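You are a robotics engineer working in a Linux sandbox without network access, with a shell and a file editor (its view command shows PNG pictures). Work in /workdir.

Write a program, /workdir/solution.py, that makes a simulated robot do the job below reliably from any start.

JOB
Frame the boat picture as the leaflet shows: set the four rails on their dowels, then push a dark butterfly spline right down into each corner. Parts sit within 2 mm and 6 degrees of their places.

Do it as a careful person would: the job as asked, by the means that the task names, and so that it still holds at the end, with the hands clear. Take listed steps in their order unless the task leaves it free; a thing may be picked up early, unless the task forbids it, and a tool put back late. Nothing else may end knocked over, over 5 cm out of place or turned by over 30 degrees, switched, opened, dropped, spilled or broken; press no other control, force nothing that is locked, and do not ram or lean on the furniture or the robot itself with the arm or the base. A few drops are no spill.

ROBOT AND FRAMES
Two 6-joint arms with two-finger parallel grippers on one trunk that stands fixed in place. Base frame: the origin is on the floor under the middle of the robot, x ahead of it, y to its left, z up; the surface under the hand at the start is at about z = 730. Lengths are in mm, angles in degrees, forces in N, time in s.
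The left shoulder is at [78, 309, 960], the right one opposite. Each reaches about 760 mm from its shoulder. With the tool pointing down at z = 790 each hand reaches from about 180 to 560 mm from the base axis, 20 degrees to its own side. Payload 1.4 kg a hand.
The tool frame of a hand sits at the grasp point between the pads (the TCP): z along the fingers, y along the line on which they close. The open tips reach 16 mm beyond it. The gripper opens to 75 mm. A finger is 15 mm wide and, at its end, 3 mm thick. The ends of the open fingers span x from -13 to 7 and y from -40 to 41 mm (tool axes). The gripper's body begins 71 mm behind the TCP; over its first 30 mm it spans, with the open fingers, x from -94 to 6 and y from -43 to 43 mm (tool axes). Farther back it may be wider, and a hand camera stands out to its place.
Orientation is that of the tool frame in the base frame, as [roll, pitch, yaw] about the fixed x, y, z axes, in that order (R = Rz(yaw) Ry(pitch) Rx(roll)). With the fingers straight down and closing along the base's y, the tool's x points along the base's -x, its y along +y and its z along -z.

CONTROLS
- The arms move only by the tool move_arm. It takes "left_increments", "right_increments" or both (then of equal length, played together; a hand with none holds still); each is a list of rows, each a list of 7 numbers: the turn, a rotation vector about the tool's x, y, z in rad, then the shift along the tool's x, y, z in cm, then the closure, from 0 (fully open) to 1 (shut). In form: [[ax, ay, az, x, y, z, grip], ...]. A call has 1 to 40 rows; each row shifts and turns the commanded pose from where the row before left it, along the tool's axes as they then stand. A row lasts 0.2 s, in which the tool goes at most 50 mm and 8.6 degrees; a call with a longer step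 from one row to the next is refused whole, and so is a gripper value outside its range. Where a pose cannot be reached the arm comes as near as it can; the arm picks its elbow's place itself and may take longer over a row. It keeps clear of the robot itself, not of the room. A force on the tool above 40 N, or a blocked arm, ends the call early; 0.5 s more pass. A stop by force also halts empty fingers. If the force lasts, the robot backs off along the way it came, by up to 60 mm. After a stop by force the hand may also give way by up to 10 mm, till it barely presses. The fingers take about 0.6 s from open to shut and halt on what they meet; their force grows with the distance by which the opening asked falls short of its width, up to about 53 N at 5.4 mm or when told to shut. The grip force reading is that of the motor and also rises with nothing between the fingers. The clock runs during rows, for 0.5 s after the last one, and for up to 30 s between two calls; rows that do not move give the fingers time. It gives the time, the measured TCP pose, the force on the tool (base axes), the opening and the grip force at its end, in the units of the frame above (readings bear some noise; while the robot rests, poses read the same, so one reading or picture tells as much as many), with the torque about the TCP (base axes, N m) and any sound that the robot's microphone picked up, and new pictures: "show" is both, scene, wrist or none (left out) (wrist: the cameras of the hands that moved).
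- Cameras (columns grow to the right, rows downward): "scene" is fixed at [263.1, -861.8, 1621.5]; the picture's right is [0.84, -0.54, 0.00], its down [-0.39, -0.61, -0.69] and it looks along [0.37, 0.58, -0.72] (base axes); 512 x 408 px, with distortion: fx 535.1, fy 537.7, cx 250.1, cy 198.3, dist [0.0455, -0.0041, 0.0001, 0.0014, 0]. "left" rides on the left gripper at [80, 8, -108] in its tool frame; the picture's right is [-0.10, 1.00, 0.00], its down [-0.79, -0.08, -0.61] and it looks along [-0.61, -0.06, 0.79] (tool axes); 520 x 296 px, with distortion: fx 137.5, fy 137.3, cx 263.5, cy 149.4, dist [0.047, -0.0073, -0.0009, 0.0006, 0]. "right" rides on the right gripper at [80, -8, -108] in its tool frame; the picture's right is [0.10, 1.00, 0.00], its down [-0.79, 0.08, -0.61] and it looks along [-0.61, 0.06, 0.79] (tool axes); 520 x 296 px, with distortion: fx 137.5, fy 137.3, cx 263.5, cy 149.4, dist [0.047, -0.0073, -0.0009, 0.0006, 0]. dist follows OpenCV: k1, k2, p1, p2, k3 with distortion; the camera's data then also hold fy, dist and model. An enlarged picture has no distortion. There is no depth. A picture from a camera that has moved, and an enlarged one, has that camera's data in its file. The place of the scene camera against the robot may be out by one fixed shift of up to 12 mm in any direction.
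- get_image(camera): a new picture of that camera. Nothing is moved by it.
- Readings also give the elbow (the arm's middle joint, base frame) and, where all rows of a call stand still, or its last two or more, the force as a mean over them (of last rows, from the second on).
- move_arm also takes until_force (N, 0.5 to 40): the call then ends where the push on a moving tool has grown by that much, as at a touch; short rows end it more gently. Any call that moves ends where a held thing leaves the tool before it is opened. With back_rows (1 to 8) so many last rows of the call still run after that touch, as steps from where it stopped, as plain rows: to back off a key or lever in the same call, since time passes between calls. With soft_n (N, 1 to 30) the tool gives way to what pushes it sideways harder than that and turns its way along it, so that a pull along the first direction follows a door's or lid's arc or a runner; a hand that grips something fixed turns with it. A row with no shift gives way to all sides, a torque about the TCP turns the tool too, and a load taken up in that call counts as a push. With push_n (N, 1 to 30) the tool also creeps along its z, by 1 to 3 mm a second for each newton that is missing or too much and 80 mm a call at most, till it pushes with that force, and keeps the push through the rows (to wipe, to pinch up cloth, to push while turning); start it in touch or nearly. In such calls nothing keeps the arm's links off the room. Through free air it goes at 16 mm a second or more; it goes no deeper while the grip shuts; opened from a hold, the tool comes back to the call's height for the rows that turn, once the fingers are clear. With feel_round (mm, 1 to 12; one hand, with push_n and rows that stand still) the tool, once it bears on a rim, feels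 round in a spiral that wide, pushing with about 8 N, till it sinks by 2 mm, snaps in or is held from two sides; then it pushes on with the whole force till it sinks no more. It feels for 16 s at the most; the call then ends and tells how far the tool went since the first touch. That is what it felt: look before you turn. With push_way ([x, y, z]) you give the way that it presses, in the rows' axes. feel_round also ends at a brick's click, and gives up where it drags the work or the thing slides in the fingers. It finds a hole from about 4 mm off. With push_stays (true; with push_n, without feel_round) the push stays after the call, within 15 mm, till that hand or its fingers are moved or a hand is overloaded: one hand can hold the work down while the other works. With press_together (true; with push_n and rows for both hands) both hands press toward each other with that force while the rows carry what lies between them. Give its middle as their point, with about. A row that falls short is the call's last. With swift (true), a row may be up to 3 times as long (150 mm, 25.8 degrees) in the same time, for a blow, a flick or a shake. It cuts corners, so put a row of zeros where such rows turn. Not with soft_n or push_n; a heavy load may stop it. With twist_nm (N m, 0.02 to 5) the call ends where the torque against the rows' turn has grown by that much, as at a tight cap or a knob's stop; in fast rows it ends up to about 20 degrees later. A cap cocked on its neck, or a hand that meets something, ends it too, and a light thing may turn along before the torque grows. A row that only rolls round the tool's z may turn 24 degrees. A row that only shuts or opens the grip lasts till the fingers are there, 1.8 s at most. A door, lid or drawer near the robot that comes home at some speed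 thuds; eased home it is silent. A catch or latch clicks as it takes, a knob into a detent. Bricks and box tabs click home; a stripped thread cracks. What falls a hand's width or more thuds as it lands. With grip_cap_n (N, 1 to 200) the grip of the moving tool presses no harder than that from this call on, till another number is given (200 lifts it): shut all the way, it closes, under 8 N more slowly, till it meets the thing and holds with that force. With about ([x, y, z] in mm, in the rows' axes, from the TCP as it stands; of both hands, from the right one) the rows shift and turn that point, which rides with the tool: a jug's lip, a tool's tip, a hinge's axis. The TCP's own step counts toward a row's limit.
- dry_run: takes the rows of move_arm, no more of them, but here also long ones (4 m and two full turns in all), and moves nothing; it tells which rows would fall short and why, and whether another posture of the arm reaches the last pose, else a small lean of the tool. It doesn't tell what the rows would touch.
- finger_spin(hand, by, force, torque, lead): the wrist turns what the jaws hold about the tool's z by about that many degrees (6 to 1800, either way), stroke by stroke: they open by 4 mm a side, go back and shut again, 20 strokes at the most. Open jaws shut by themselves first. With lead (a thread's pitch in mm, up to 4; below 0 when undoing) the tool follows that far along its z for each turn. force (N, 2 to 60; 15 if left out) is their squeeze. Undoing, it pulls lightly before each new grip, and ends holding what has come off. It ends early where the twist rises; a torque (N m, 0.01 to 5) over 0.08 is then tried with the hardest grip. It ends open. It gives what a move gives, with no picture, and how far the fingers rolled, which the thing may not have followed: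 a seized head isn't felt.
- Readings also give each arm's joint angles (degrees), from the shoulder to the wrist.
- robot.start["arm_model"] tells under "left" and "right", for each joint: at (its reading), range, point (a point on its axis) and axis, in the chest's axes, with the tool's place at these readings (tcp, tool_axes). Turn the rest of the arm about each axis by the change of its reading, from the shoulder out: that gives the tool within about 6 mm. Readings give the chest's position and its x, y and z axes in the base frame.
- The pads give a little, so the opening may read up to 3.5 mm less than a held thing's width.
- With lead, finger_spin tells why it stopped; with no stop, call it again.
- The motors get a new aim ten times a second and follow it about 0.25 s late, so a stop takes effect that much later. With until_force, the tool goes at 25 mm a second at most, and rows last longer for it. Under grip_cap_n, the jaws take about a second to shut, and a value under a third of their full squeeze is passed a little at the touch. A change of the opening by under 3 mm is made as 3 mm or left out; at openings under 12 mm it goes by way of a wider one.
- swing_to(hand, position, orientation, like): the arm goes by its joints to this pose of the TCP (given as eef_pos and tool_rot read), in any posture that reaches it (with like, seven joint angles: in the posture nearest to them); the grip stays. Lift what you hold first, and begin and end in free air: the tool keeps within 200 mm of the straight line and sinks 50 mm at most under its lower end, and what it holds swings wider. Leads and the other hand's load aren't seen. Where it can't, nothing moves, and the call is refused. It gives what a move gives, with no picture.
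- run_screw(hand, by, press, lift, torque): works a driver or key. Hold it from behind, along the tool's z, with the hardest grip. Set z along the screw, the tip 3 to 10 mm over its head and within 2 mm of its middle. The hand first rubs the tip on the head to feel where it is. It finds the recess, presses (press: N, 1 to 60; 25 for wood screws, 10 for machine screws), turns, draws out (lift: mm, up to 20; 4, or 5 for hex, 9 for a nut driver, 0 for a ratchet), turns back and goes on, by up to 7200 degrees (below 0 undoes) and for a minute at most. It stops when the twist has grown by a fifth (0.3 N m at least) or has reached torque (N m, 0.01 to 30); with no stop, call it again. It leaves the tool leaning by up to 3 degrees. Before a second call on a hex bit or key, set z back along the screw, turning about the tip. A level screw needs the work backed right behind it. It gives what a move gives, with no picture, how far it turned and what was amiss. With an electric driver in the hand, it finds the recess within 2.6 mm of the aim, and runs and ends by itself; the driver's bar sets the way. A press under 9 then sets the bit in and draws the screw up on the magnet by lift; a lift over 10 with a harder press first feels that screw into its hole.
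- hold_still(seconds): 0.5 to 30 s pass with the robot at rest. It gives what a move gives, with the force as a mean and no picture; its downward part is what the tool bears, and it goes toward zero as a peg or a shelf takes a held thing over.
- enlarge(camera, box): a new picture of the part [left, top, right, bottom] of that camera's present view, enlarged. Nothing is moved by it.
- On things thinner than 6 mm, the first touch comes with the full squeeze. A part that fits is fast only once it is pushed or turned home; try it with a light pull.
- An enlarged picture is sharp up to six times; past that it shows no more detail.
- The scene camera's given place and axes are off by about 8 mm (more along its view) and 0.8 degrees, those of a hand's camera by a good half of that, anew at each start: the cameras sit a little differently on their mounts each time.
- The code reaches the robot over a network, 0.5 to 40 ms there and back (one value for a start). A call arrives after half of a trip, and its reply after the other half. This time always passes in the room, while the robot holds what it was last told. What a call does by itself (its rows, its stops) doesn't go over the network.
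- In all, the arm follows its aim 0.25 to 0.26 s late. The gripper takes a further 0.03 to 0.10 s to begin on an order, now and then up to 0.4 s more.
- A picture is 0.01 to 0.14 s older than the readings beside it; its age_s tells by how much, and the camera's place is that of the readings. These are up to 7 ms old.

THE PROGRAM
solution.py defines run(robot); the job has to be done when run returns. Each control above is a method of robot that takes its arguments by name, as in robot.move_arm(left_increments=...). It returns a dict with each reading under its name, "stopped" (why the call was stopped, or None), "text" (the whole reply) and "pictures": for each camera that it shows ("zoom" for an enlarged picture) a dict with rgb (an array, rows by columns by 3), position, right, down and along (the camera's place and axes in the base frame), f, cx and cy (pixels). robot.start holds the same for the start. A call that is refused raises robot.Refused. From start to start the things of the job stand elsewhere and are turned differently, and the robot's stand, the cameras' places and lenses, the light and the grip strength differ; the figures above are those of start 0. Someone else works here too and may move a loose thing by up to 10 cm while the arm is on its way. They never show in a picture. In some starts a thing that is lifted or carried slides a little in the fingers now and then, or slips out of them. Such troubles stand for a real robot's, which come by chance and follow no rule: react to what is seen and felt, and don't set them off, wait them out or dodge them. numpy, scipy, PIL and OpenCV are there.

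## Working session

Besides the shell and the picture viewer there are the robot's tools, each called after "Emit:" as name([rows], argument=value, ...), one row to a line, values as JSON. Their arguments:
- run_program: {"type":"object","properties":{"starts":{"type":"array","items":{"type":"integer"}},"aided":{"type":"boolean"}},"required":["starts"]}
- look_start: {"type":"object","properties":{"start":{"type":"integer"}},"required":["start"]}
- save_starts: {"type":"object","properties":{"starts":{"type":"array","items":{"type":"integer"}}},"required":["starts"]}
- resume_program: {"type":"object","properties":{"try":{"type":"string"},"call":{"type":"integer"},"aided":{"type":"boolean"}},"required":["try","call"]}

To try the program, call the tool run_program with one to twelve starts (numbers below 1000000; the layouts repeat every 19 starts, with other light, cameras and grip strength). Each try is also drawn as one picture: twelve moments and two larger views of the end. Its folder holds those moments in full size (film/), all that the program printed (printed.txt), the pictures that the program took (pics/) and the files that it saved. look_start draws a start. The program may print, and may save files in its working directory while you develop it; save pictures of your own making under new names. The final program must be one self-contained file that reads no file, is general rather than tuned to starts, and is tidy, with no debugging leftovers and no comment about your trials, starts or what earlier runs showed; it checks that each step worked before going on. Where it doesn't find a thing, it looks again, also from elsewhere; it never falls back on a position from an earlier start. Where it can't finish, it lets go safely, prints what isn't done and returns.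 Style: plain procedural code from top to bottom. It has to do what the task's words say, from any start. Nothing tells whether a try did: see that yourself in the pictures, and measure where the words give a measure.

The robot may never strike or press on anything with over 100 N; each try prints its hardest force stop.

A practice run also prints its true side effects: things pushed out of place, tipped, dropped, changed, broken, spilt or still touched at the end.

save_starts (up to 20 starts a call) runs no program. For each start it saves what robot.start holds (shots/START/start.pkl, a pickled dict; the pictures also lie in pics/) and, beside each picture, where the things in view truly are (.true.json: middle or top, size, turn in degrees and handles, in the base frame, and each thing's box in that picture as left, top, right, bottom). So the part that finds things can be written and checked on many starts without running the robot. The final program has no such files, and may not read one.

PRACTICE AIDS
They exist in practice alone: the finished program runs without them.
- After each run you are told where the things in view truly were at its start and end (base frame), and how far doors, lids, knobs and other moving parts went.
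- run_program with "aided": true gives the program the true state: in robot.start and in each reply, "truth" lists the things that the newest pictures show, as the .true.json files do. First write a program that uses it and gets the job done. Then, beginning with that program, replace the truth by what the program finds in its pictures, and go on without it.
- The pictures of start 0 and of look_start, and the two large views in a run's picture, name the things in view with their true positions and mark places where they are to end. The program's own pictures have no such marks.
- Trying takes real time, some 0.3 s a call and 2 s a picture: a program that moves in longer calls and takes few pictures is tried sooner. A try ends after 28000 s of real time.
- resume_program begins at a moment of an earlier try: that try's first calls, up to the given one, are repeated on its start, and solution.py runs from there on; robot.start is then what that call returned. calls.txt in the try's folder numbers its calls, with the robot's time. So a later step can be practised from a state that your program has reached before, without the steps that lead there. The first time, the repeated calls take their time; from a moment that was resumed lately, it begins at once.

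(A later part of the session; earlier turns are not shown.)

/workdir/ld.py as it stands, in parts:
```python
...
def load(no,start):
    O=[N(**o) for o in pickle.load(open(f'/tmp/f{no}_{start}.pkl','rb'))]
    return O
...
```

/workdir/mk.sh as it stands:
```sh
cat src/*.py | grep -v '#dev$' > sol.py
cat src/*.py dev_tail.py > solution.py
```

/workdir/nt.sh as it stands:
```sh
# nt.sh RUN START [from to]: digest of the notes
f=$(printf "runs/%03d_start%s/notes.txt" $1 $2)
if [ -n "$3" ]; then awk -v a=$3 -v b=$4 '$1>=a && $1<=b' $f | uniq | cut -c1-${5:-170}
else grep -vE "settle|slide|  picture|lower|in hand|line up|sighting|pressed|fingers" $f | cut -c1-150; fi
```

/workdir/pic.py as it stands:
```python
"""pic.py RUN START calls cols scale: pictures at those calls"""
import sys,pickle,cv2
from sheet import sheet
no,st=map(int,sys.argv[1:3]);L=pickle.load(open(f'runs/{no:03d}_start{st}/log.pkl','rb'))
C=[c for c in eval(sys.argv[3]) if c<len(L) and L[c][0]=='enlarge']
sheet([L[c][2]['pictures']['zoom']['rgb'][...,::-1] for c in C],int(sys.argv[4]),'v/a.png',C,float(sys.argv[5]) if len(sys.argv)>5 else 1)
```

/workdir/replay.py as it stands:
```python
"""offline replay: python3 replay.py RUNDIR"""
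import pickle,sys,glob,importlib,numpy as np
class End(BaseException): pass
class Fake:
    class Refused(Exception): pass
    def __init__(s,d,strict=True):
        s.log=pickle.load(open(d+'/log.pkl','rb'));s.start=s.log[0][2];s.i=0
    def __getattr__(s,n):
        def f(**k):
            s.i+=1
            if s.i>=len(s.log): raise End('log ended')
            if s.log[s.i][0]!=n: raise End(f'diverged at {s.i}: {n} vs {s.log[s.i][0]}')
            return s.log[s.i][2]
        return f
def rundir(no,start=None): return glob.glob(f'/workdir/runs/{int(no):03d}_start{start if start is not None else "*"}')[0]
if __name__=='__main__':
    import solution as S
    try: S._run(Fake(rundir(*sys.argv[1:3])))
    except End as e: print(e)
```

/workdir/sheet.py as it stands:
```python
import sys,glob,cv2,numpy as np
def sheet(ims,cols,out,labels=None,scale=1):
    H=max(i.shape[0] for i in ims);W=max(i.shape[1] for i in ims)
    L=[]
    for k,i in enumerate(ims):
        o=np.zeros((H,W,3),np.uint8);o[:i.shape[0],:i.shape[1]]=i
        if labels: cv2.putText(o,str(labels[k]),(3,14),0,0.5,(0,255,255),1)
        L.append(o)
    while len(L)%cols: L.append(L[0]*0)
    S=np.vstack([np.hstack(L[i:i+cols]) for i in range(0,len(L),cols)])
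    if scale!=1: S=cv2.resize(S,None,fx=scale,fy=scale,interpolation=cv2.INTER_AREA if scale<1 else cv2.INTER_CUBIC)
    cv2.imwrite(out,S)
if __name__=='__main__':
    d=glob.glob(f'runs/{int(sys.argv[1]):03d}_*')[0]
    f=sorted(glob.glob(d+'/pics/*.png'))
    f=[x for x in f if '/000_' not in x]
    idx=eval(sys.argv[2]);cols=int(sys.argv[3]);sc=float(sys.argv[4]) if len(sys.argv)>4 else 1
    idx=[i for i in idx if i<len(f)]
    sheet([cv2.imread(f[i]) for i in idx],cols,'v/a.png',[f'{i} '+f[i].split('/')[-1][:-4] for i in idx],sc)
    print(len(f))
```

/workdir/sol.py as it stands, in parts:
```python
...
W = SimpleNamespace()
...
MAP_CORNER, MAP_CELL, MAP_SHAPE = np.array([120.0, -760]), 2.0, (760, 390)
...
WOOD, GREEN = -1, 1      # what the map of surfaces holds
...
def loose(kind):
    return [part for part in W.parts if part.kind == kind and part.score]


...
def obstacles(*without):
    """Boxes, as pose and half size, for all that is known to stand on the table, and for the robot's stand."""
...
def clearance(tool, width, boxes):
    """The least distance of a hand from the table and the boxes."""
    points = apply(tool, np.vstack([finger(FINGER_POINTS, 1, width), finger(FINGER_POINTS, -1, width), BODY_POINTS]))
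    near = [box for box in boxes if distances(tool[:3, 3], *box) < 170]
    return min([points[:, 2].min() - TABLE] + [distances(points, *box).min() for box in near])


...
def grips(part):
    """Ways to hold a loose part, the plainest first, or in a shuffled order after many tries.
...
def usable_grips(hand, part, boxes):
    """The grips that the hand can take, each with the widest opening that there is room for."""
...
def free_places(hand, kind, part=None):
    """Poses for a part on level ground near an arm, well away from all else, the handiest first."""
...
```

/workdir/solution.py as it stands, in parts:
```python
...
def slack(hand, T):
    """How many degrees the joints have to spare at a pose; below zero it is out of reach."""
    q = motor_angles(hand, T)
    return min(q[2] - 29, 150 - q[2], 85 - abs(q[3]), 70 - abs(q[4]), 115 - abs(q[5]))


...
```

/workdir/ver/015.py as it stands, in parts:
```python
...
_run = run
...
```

```bash
cd /workdir; sh mk.sh; sh nt.sh 15 49 | cut -c1-130 | awk '$1>560' | uniq | head -90
```

```text
586 put in short 0
647 put in short 0
671 put in short 0
707 inspect short 0 0.99 261 [0.11, -0.24, -0.04] [0.0, 0.0, -0.1, 0.4, -0.2, -0.0] 26.44
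710   refit spline [0.09, 16, [464.2, 463.3, 748.7], [-0.7, 0.1, -3.7, -0.3, -0.3, -3.2]]
712   refit spline [0.12, 25, [465.1, 465.3, 750.7], [1.5, 0.2, -1.7, 0.3, -1.4, -0.4]]
746   refit spline [0.86, 183, [409.4, 451.8, 752.8], [-4.1, 1.1, 5.8, 0.6, 1.4, 7.8]]
746 survey [['spline', 463.0, -226.0, 751.0, 1.0], ['spline', 415.0, -73.0, 739.0, 0.91], ['spline', 495.0, -551.0, 747.0, 0], ['s
748   refit spline [0.99, 211, [410.0, 451.9, 754.1], [0.7, 0.0, 1.3, 0.5, -0.1, -0.1]]
748 pick left spline [410.0, 451.9, 754.1] 0.0 38.0 [0.0, -2.5, -16.0, -0.0, -0.0, -90.0]
751   refit spline [0.92, 199, [410.8, 450.8, 752.1], [0.6, -1.2, -2.0, 0.2, 0.1, 0.2]]
758   shut 20.9 22.0 [1.8, -0.1, 0.3] [-4.6, -1.5, 1.3]
760 put in spline 0
784 inspect spline 0 0.78 136 [0.68, -0.27, -0.09] [-0.2, -0.2, -0.2, -1.5, 0.5, -0.5] 27.87
804 inspect spline 0 0.87 132 [0.34, 0.12, 0.39] [-0.0, -0.2, 0.3, -0.2, 0.8, 0.1] 29.92
806   refit spline [0.12, 25, [443.5, 297.1, 755.2], [-1.5, -0.4, 2.8, -0.5, 1.3, 1.2]]
808   refit spline [0.09, 19, [445.2, 296.4, 742.1], [-0.0, -1.6, -10.3, -1.0, 3.3, 0.3]]
813   refit spline [0.89, 157, [414.3, -72.9, 739.9], [1.0, 0.5, -0.5, -0.6, -8.3, 3.8]]
813 pick right spline [414.3, -72.9, 739.9] 27.5 34.0 [15.1, -6.3, 0.0, 52.4, -90.7, -90.7]
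816   refit spline [0.88, 191, [414.1, -69.8, 740.1], [0.2, -2.9, -0.9, 0.3, -0.3, 0.3]]
823   shut 22.9 24.0 [0.3, 0.5, 0.5] [-3.3, -2.0, 3.5]
829 set down [380.0, -375.0, 744.1] 75.19
839   refit spline [1.0, 199, [463.9, -226.7, 750.7], [-0.9, 0.0, -0.3, 1.9, -2.1, -0.0]]
839 pick right spline [463.9, -226.7, 750.7] 0.0 38.0 [0.0, -2.5, -16.0, -0.0, -0.0, -90.0]
842   refit spline [0.96, 205, [465.4, -226.0, 750.1], [-1.3, -1.2, -0.6, 0.1, -0.2, -0.2]]
847   shut 20.9 22.0 [-0.3, 0.6, -0.2] [3.5, 1.2, 1.3]
849 put in spline 3
869 inspect spline 3 0.83 152 [0.5, 0.3, 0.44] [0.2, -0.2, 0.4, -1.0, -0.4, 0.0] 25.78
885 inspect spline 3 0.93 163 [0.54, -0.53, -0.19] [-0.3, -0.1, -0.4, -0.2, 1.0, 0.3] 28.48
887   refit spline [0.79, 139, [379.3, -374.9, 741.7], [-2.5, 0.9, -0.0, 172.5, -17.1, 41.6]]
887 pick right spline [379.3, -374.9, 741.7] 25.0 29.0 [15.9, 0.1, -5.5, -0.0, -47.7, 0.0]
890   refit spline [0.9, 157, [378.5, -375.8, 740.7], [-0.8, 1.1, -0.8, -0.7, -5.1, 0.0]]
897   shut 11.6 13.0 [0.3, 1.5, 0.6] [-3.2, 1.2, 3.5]
903 set down [380.0, -375.0, 744.8] 21.26
917   refit spline [1.0, 217, [379.8, -382.3, 742.2], [-5.6, -1.3, -2.7, 1.2, 19.6, -0.5]]
917 pick right spline [379.8, -382.3, 742.2] 0.0 38.0 [0.0, -2.5, -16.0, -0.0, -0.0, -90.0]
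920   refit spline [0.9, 223, [380.7, -382.8, 741.2], [-0.3, -1.0, -1.0, 0.4, 0.4, -0.1]]
927   shut 20.9 22.0 [-0.7, -0.2, -0.7] [3.5, -0.4, 1.7]
929 put in spline 2
961 inspect spline 2 0.92 150 [0.37, 0.23, 0.58] [-0.2, 0.0, 0.4, 0.6, -1.0, 1.1] 27.64
978 inspect spline 2 0.86 134 [0.18, -0.56, -0.46] [-0.1, 0.1, -0.5, -0.1, 0.3, 0.3] 29.3
1009   refit spline [0.93, 201, [353.2, 285.5, 737.8], [-6.5, -1.8, -9.2, -77.2, -52.6, 51.7]]
1009 survey [['spline', 495.0, -551.0, 747.0, 0], ['spline', 233.0, -552.0, 747.0, 0], ['spline', 429.0, -541.0, 747.0, 0], ['spli
1009 tow left 0 -45.9 89.03 [-45.5, 94.1, 0.0] [0.0, 77.0, 4.5] 0 [327.88, 127.64, 7.37, -50.0]
1017   shut 27.0 28 [-0.1, -1.1, 0.1] [-3.9, 1.9, 2.0]
1032   refit spline [0.93, 138, [353.4, 285.3, 737.5], [-0.1, 0.4, -0.2, 0.4, 0.2, 0.2]]
1034   refit spline [0.93, 138, [353.5, 286.4, 738.8], [3.6, 19.1, -8.2, -73.8, -53.2, 50.2]]
1036   refit spline [0.95, 140, [353.2, 285.1, 737.9], [-1.3, 0.9, -0.2, 0.8, 0.2, -0.2]]
1038   refit spline [0.96, 143, [353.1, 285.0, 737.8], [-0.4, -0.3, 0.2, 0.4, -0.1, 0.1]]
1040   refit spline [0.93, 137, [353.2, 285.0, 737.6], [-0.1, 0.3, -0.1, 0.7, 0.1, 1.0]]
1042   refit spline [0.96, 141, [353.2, 285.1, 737.6], [0.1, 0.2, -0.1, 0.8, 0.1, 0.1]]
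1044   refit spline [0.93, 139, [353.2, 285.1, 737.6], [-0.0, 0.0, -0.0, 0.7, 0.0, -0.1]]
1046   refit spline [0.94, 140, [353.3, 284.9, 737.8], [-0.0, -0.2, -0.1, 0.4, -0.1, -0.1]]
1048   refit spline [0.94, 140, [353.3, 284.9, 737.8], [-0.2, -0.2, -0.1, 0.5, -0.2, 0.8]]
1050   refit spline [0.95, 142, [353.3, 285.0, 737.8], [0.1, -0.0, 0.0, 0.3, -0.1, -0.1]]
1052   refit spline [0.9, 136, [353.5, 285.4, 738.0], [0.4, -0.2, -0.0, -0.1, 0.0, -0.9]]
1054   refit spline [0.95, 140, [353.3, 285.5, 737.7], [0.6, 0.1, 0.2, 0.6, 0.1, -0.5]]
1056   refit spline [0.95, 141, [353.4, 285.5, 737.8], [0.0, -0.1, -0.1, 0.4, -0.0, -0.6]]
1058   refit spline [0.95, 141, [353.2, 285.5, 737.9], [0.0, 0.1, 0.3, 0.4, -0.1, -0.7]]
1060   refit spline [0.97, 143, [353.3, 285.5, 737.9], [-0.0, -0.0, -0.0, 0.9, 0.1, -0.2]]
1062   refit spline [0.95, 141, [353.2, 285.4, 737.9], [-0.2, -0.1, 0.1, 0.1, -0.1, 0.8]]
1064   refit spline [0.93, 137, [353.1, 285.0, 737.7], [-0.5, 0.2, -0.0, 1.2, 0.0, 0.5]]
1066   refit spline [0.95, 140, [353.1, 285.0, 737.8], [-0.4, 0.1, -0.0, 0.9, 0.1, 0.6]]
1068   refit spline [0.95, 142, [352.9, 284.9, 737.8], [-0.2, 0.0, 0.1, 0.9, 0.1, 0.3]]
1070   refit spline [0.98, 146, [353.0, 284.9, 737.8], [-0.1, -0.1, 0.1, 0.6, 0.0, 0.3]]
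1070 tow left 0 -48.97 8.12 [-6.1, 18.1, 0.0] [0.0, 77.0, 4.5] 0 [331.2, 140.14, 9.87, -50.0]
1080   shut 27.0 28 [0.5, -0.1, 0.9] [-1.1, 0.8, 2.1]
1091   refit spline [0.96, 143, [353.2, 285.0, 737.5], [0.2, 0.4, -0.2, 1.0, 0.1, -0.7]]
1093   refit spline [0.99, 145, [353.2, 284.9, 737.5], [0.1, 0.2, -0.2, 0.7, -0.0, 0.4]]
1095   refit spline [0.93, 139, [353.0, 285.8, 737.8], [0.6, -0.3, 0.5, 0.8, -0.0, -0.9]]
1097   refit spline [0.96, 143, [353.2, 285.1, 737.5], [0.1, 0.1, 0.1, 0.5, -0.0, -0.0]]
1099   refit spline [0.96, 142, [353.3, 286.0, 737.8], [0.4, -0.1, -0.2, 0.4, -0.1, -0.2]]
1101   refit spline [0.93, 138, [353.1, 285.4, 737.6], [0.3, -0.1, 0.2, 0.5, 0.0, 0.4]]
1103   refit spline [0.95, 142, [353.2, 285.4, 737.7], [0.0, -0.1, -0.0, 0.7, -0.0, 0.4]]
1105   refit spline [0.98, 145, [353.1, 285.9, 737.9], [-0.2, -0.0, 0.2, 0.6, -0.0, 0.4]]
1107   refit spline [0.94, 140, [353.1, 285.6, 737.8], [0.1, -0.1, 0.1, 0.8, -0.1, 0.1]]
1109   refit spline [0.97, 143, [353.1, 286.0, 737.7], [0.2, 0.2, -0.0, 0.8, -0.0, 0.5]]
1111   refit spline [0.97, 145, [353.2, 285.7, 737.9], [0.2, -0.1, -0.0, 0.5, -0.1, 0.1]]
1113   refit spline [0.95, 142, [353.2, 286.2, 737.8], [0.2, -0.1, 0.0, 0.7, -0.1, -0.3]]
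1115   refit spline [0.93, 138, [353.2, 286.5, 738.0], [0.2, -0.2, 0.2, 0.5, -0.0, 0.4]]
1117   refit spline [0.93, 138, [353.3, 286.7, 738.1], [1.0, -0.1, 0.3, 1.1, -0.1, -0.6]]
1119   refit spline [0.95, 142, [353.3, 286.8, 738.2], [0.0, -0.1, 0.0, 0.2, -0.0, -0.7]]
1121   refit spline [0.96, 142, [353.2, 286.2, 738.2], [-0.2, -0.2, -0.1, 0.8, 0.0, 0.4]]
1123   refit spline [0.91, 137, [353.1, 286.3, 738.1], [-0.5, 0.1, -0.0, 0.8, -0.0, 0.1]]
1125   refit spline [0.93, 138, [353.1, 286.3, 738.1], [0.1, 0.1, 0.1, 0.6, -0.1, 0.8]]
1127   refit spline [0.94, 141, [353.2, 286.4, 738.2], [0.1, -0.1, -0.0, 0.3, -0.0, 0.0]]
1129   refit spline [0.94, 139, [353.1, 286.4, 738.2], [0.0, -0.1, -0.1, 1.0, 0.0, 0.3]]
1131   refit spline [0.97, 128, [353.2, 285.5, 737.7], [-0.8, 0.5, -0.4, 0.9, 0.1, -0.7]]
1133   refit spline [0.95, 141, [353.2, 285.4, 737.8], [-0.9, 0.4, -0.4, 0.2, 0.1, 0.7]]
1135   refit spline [0.95, 142, [353.0, 284.8, 737.7], [-0.6, 0.0, -0.0, 0.5, 0.1, 0.3]]
```

```bash
cd /workdir; cat > state.py <<'E'
"""state.py RUN START call...: keep W as it is just before those calls; load with from state import get"""
import sys,pickle,importlib.util,copy
from replay import Fake, End, rundir
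def get(no,start,call):
    import solution as S
    from types import SimpleNamespace as N
    S.W.__dict__.update(pickle.load(open(f'/tmp/w_{no}_{start}_{call}.pkl','rb')));S.W.robot=N(i=call)
    if not hasattr(S.W,'straightest'): S.W.straightest={h:getattr(S,'STRAIGHTEST') for h in S.HANDS}
    S.ECHO=True
    return S
if __name__=='__main__':
    no,start,*calls=map(int,sys.argv[1:])
    sp=importlib.util.spec_from_file_location('old',f'/workdir/ver/{no:03d}.py');S=importlib.util.module_from_spec(sp);sp.loader.exec_module(S)
    r=Fake(rundir(no,start));r.log=r.log[:max(calls)+1];c0=S.call
    def call(name,**k):
        if r.i+1 in calls: pickle.dump({a:b for a,b in vars(S.W).items() if a not in('robot','sightings')},open(f'/tmp/w_{no}_{start}_{r.i+1}.pkl','wb'))
        return c0(name,**k)
    S.call=call
    try: S._run(r)
    except End as e: print(e)
E
python state.py 15 49 1033 1009 & python state.py 15 45 189 315; wait; sh nt.sh 15 49 | cut -c1-130 | awk '$1<560' | grep -v refit | uniq; sh nt.sh 15 49 586 672 150 | grep -v "in hand\|picture"
```

```text
log ended
log ended
95 survey [['spline', 463.0, -226.0, 751.0, 1.0], ['spline', 414.0, -70.0, 740.0, 0.99], ['short', 533.0, -262.0, 744.0, 0.98], ['
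95 tow left 12 28.19 247.65 [-266.7, -26.9, 0.0] [-52.0, 77.0, 4.2] 0 [385.94, 82.61, 47.68, 15.98]
108   shut 5.2 6 [-0.7, -0.0, -0.4] [7.7, -3.5, 3.6]
130 tow right 6 19.59 204.58 [-194.0, -10.5, 0.0] [-96.0, -33.0, 4.2] 0 [371.32, 36.24, 9.4, 9.88]
143   shut 5.5 6 [-0.3, 0.3, 0.7] [-8.7, -7.0, -0.5]
157 tow left 0 10.55 64.75 [-59.3, -3.0, 0.0] [-96.0, -33.0, 4.2] 0 [372.43, 34.12, 8.05, 7.13]
168   shut 5.5 6 [-1.0, 0.4, -0.1] [4.8, -4.6, 5.0]
200 rake [671.7, 417.7, 744.3] 27.0 39.95 [-0.9, -0.3, -0.0] 0
222 pick left long [633.9, 404.2, 746.9] 18.9 44.0 [13.1, -0.7, -12.2, 37.8, -4.6, -175.3]
234   shut 27.2 28.0 [0.5, -0.9, 1.8] [8.2, 4.2, 3.4]
242 set down [300.0, 425.0, 737.2] 0.82
253 pick left long [300.3, 425.8, 738.4] 0.0 44.0 [-2.6, -0.0, -12.7, -0.0, 0.0, 0.0]
262   shut 27.0 28.0 [-0.6, 0.9, 0.5] [-3.5, -2.6, 3.1]
265 put in long 0
323 inspect long 0 0.95 264 [0.2, -0.24, 0.17] [-0.2, 0.0, -0.0, -0.1, -0.2, -0.0] 28.74
327 rake [616.9, -240.8, 743.8] 18.0 22.0 [-1.0, 0.1, -0.0] 2
329 pick right spline [415.0, -72.6, 739.0] 19.75 23.0 [17.5, -0.6, 5.1, 0.0, -121.3, -0.0]
335 rake [616.5, -238.7, 743.7] 18.0 22.0 [-1.0, 0.1, -0.0] 1
338 pick right short [530.4, -262.2, 743.8] 2.4 44.0 [9.6, -0.0, -12.7, -0.0, -0.0, -0.0]
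347   shut 27.0 28.0 [0.7, -1.1, 0.5] [-0.8, 0.3, 2.1]
355 set down [360.0, -425.0, 737.4] 1.42
366 pick right long [616.7, -241.1, 743.9] 16.8 44.0 [25.1, -0.0, -11.7, 0.0, -0.0, -0.0]
378   shut 27.0 28.0 [0.4, 1.4, 0.6] [-10.5, 1.6, 1.1]
386 set down [280.0, -375.0, 737.6] 2.38
398 pick right long [281.7, -377.7, 736.8] 3.13 44.0 [-9.4, 0.0, -12.7, -0.0, -0.6, -0.0]
408   shut 27.0 28.0 [-0.2, 1.0, 0.4] [-0.5, -1.1, 1.6]
411 put in long 1
435 inspect long 1 0.96 260 [0.08, -0.19, -0.0] [0.0, 0.0, -0.1, 0.2, 0.1, 0.0] 24.56
447 pick left short [504.8, 378.1, 746.0] 0.0 44.0 [-2.4, 0.0, -12.7, -0.0, 0.0, 0.1]
457   shut 27.0 28.0 [0.2, 0.3, 0.3] [-5.7, -0.7, 2.7]
460 put in short 1
521 inspect short 1 0.94 233 [0.35, -0.3, -0.29] [0.3, -0.1, -0.3, -0.2, 0.0, 0.1] 27.65
525 pick right short [360.7, -425.3, 737.1] 0.0 44.0 [-2.3, -0.0, -12.7, 0.0, 0.0, -0.0]
534   shut 26.9 28.0 [0.6, -0.6, 0.2] [-3.3, 1.3, 2.3]
537 put in short 0
586 put in short 0
593    line up 3.62 32.51 [1.2, 3.2, 32.9, 0.3, -0.6, 0.3]
596    line up 3.98 26.11 [0.7, 3.7, 26.2, 0.6, -0.2, 0.2]
599    line up 3.15 22.66 [1.5, 2.6, 22.8, 0.5, -0.2, 0.2]
602    line up 1.13 21.27 [0.9, 0.7, 21.4, 0.0, -0.2, 0.1]
605    line up 0.92 18.94 [-0.7, -0.6, 19.1, -0.2, 0.2, -0.0]
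608    line up 1.47 17.85 [0.1, -1.4, 17.9, -0.0, 0.1, -0.1]
611    line up 1.21 16.71 [-0.5, -1.0, 16.8, -0.2, 0.2, -0.1]
614    line up 1.23 15.76 [-0.5, -1.1, 15.8, -0.2, 0.1, -0.1]
618    line up 2.63 21.71 [-2.6, 0.3, 21.9, 0.1, 0.3, -0.0]
621    line up 1.37 22.79 [-1.2, -0.6, 22.8, -0.2, 0.0, -0.1]
624    line up 1.03 22.86 [-0.9, -0.4, 22.9, -0.4, 0.0, 0.0]
627    line up 1.58 21.87 [0.9, -1.2, 21.9, -0.5, -0.0, 0.1]
630    line up 2.62 21.01 [1.9, -1.7, 21.0, -0.5, -0.0, 0.1]
633    line up 1.47 19.34 [1.3, 0.6, 19.4, 0.3, -0.1, 0.1]
636    line up 1.17 17.83 [0.0, 1.1, 17.8, 0.5, 0.0, 0.0]
639    line up 1.33 16.92 [-0.1, 1.2, 17.0, 0.5, 0.1, 0.0]
642    line up 2.21 14.18 [-1.0, 1.9, 14.2, 0.2, -0.0, 0.0]
646    line up 1.08 23.5 [-0.0, 1.1, 23.6, 0.1, -0.2, 0.0]
647 put in short 0
654    line up 1.02 32.41 [0.9, 0.3, 32.6, 0.0, -0.3, -0.0]
657    line up 1.04 25.04 [0.1, 1.0, 25.1, 0.2, 0.0, 0.0]
660    line up 1.26 23.85 [1.2, 0.2, 24.0, 0.1, -0.2, 0.0]
663    line up 1.13 20.54 [1.1, 0.2, 20.7, 0.0, -0.2, 0.0]
666    line up 1.05 18.92 [-0.3, 0.9, 19.0, 0.2, 0.1, 0.1]
669    line up 0.58 17.54 [0.3, 0.5, 17.7, 0.1, 0.2, 0.0]
670    lower [0.4, 0.4, 13.8, 0.1, 0.2, 0.0] [2.5, -2.3, -7.2] [0.5, 0.3, 6.4]
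671 put in short 0
```

```bash
cd /workdir; cat > d1.py <<'E'
from state import get
S=get(15,49,1033)
from solution import *
p=loose('spline')[0];print(p.T.round(2),W.picture[:3,3],[b[:2,3] for b in W.boards])
pl=free_places('left','spline',p);print(len(pl),[T[:3,3].round() for T in pl[:5]])
G=grips(p);print(len(G));U=list(usable_grips('left',p,obstacles(p)));print(len(U),[(round(g.cost),g.width) for g in U[:10]])
print([(round(slack('left',p.T@g.hold)),round(clearance(p.T@g.hold,g.width,obstacles(p)),1)) for g in G[:20]])
S=get(15,45,189)
p=[q for q in loose('short') if q.T[1,3]>0][0]
pl=free_places('left','short',p);print(len(pl),[T[:3,3].round() for T in pl[:5]])
U=list(usable_grips('left',p,obstacles(p)));print(len(U),[(round(g.cost),g.width) for g in U[:10]])
im=np.zeros(MAP_SHAPE+(3,),np.uint8);im[W.surface==WOOD]=(120,180,220);im[W.surface==GREEN]=(0,140,0)
a=np.ascontiguousarray(im.transpose(1,0,2)[::-1,::-1])
S=get(15,49,1033)
im=np.zeros(MAP_SHAPE+(3,),np.uint8);im[W.surface==WOOD]=(120,180,220);im[W.surface==GREEN]=(0,140,0)
cv2.imwrite('v/a.png',np.hstack([a,im.transpose(1,0,2)[::-1,::-1]]))
E
python d1.py
```

```text
[[  0.4  -0.   -0.9 353.4]
 [  0.9  -0.    0.4 285.3]
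 [ -0.   -1.    0.  737.5]
 [  0.    0.    0.    1. ]] [337.3 122.  744.6] [array([506., 388.]), array([ 536., -224.])]
209 [array([340., 425., 742.]), array([340., 400., 742.]), array([420., 350., 751.]), array([420., 375., 751.]), array([400., 350., 751.])]
168
0 []
[(32, -10.5), (-40, -10.9), (25, -10.5), (-42, -11.1), (39, -10.7), (-39, -10.6), (19, -11.1), (-43, -11.2), (12, -11.5), (-45, -11.4), (33, -10.2), (-43, -11.4), (30, -11.0), (-38, -10.2), (40, -10.9), (-37, -10.4), (6, -11.1), (-46, -11.5), (27, -10.2), (-45, -11.6)]
63 [array([320., 375., 737.]), array([300., 425., 737.]), array([300., 400., 737.]), array([340., 350., 737.]), array([320., 350., 737.])]
0 []
```

View /workdir/v/a.png

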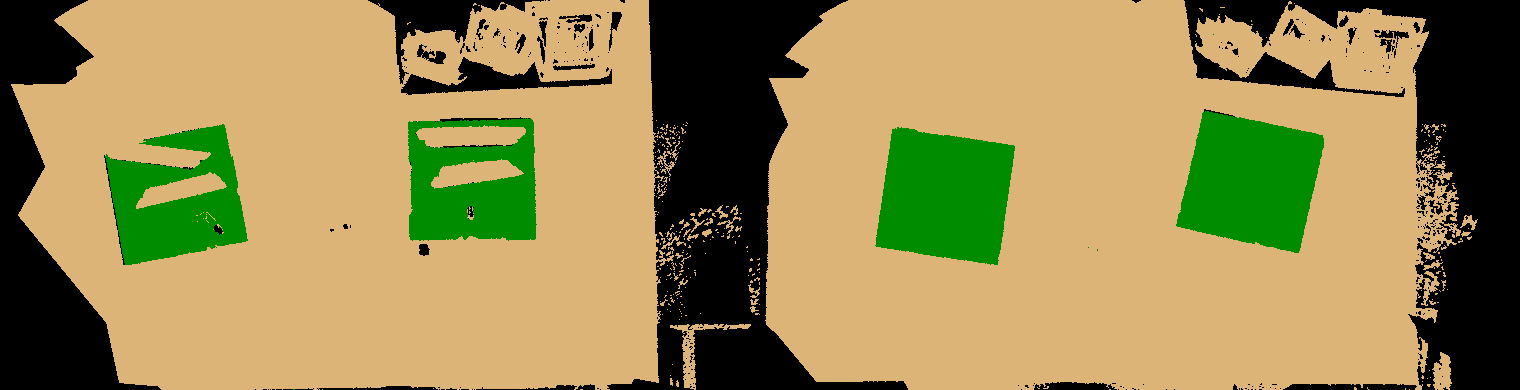

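```bash
cd /workdir; cat > d1.py <<'E'
from state import get
from solution import *
def why(h,p,n=6):
    B=obstacles(p)
    for g in grips(p)[:n]:
        t=p.T@g.hold;c=[clearance(t,g.width+10,[b]) for b in B];i=int(np.argmin(c));print(round(g.cost,1),round(slack(h,t)),round(c[i],1),B[i][0][:3,3].round(),B[i][1])
if __name__=='__main__':
  S=get(15,49,1033)
  print([(q.kind,q.T[:3,3].round(),round(q.score,2)) for q in W.parts])
  why('left',loose('spline')[0],3)
  S=get(15,45,189)
  print([(q.kind,q.T[:3,3].round(),round(q.score,2)) for q in W.parts])
  why('left',[q for q in loose('short') if q.T[1,3]>0][0],14)
E
python d1.py;  python pic.py 15 45 "[84,86,88,90,92,187,188]" 3 1
```

```text
[('spline', array([ 495., -551.,  747.]), 0), ('spline', array([ 233., -552.,  747.]), 0), ('spline', array([ 429., -541.,  747.]), 0), ('spline', array([353., 285., 737.]), 0.93), ('spline', array([350., 267., 747.]), 0), ('spline', array([ 317., -550.,  747.]), 0), ('spline', array([ 336., -551.,  747.]), 0), ('short', array([ 821., -322.,  773.]), 0.75), ('short', array([ 782., -528.,  742.]), 0.72), ('long', array([ 861., -318.,  739.]), 0.7), ('spline', array([ 538., -554.,  747.]), 0), ('spline', array([ 450., -554.,  747.]), 0), ('spline', array([291., -68., 747.]), 0)]
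0.0 32 -11.2 [350. 267. 747.] (13, 13, 16)
0.0 -40 -11.1 [350. 267. 747.] (13, 13, 16)
1.5 25 -11.2 [350. 267. 747.] (13, 13, 16)
[('spline', array([ 470., -183.,  747.]), 0), ('spline', array([399., -88., 737.]), 0.89), ('short', array([ 552., -199.,  747.]), 0.97), ('long', array([ 626., -182.,  738.]), 0.96), ('spline', array([ 502., -549.,  747.]), 0), ('spline', array([ 594., -550.,  747.]), 0), ('spline', array([ 363., -557.,  747.]), 0), ('spline', array([398., -91., 735.]), 0.94), ('spline', array([440., 323., 749.]), 0.95), ('short', array([519., 405., 742.]), 1.0), ('long', array([592., 453., 742.]), 0.98), ('spline', array([467., 359., 749.]), 0.99)]
0.0 34 -0.4 [510. 410. 734.] (123, 123, 4.5)
0.0 26 -0.4 [510. 410. 734.] (123, 123, 4.5)
2.0 31 -0.4 [510. 410. 734.] (123, 123, 4.5)
2.0 23 -0.4 [510. 410. 734.] (123, 123, 4.5)
2.4 36 -0.3 [510. 410. 734.] (123, 123, 4.5)
2.4 25 -0.3 [510. 410. 734.] (123, 123, 4.5)
2.4 33 -0.4 [510. 410. 734.] (123, 123, 4.5)
2.4 28 -0.4 [510. 410. 734.] (123, 123, 4.5)
4.0 28 -0.4 [510. 410. 734.] (123, 123, 4.5)
4.0 20 -0.4 [510. 410. 734.] (123, 123, 4.5)
4.0 37 -0.4 [510. 410. 734.] (123, 123, 4.5)
4.0 29 -0.4 [510. 410. 734.] (123, 123, 4.5)
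4.4 33 -0.3 [510. 410. 734.] (123, 123, 4.5)
4.4 22 -0.3 [510. 410. 734.] (123, 123, 4.5)
```

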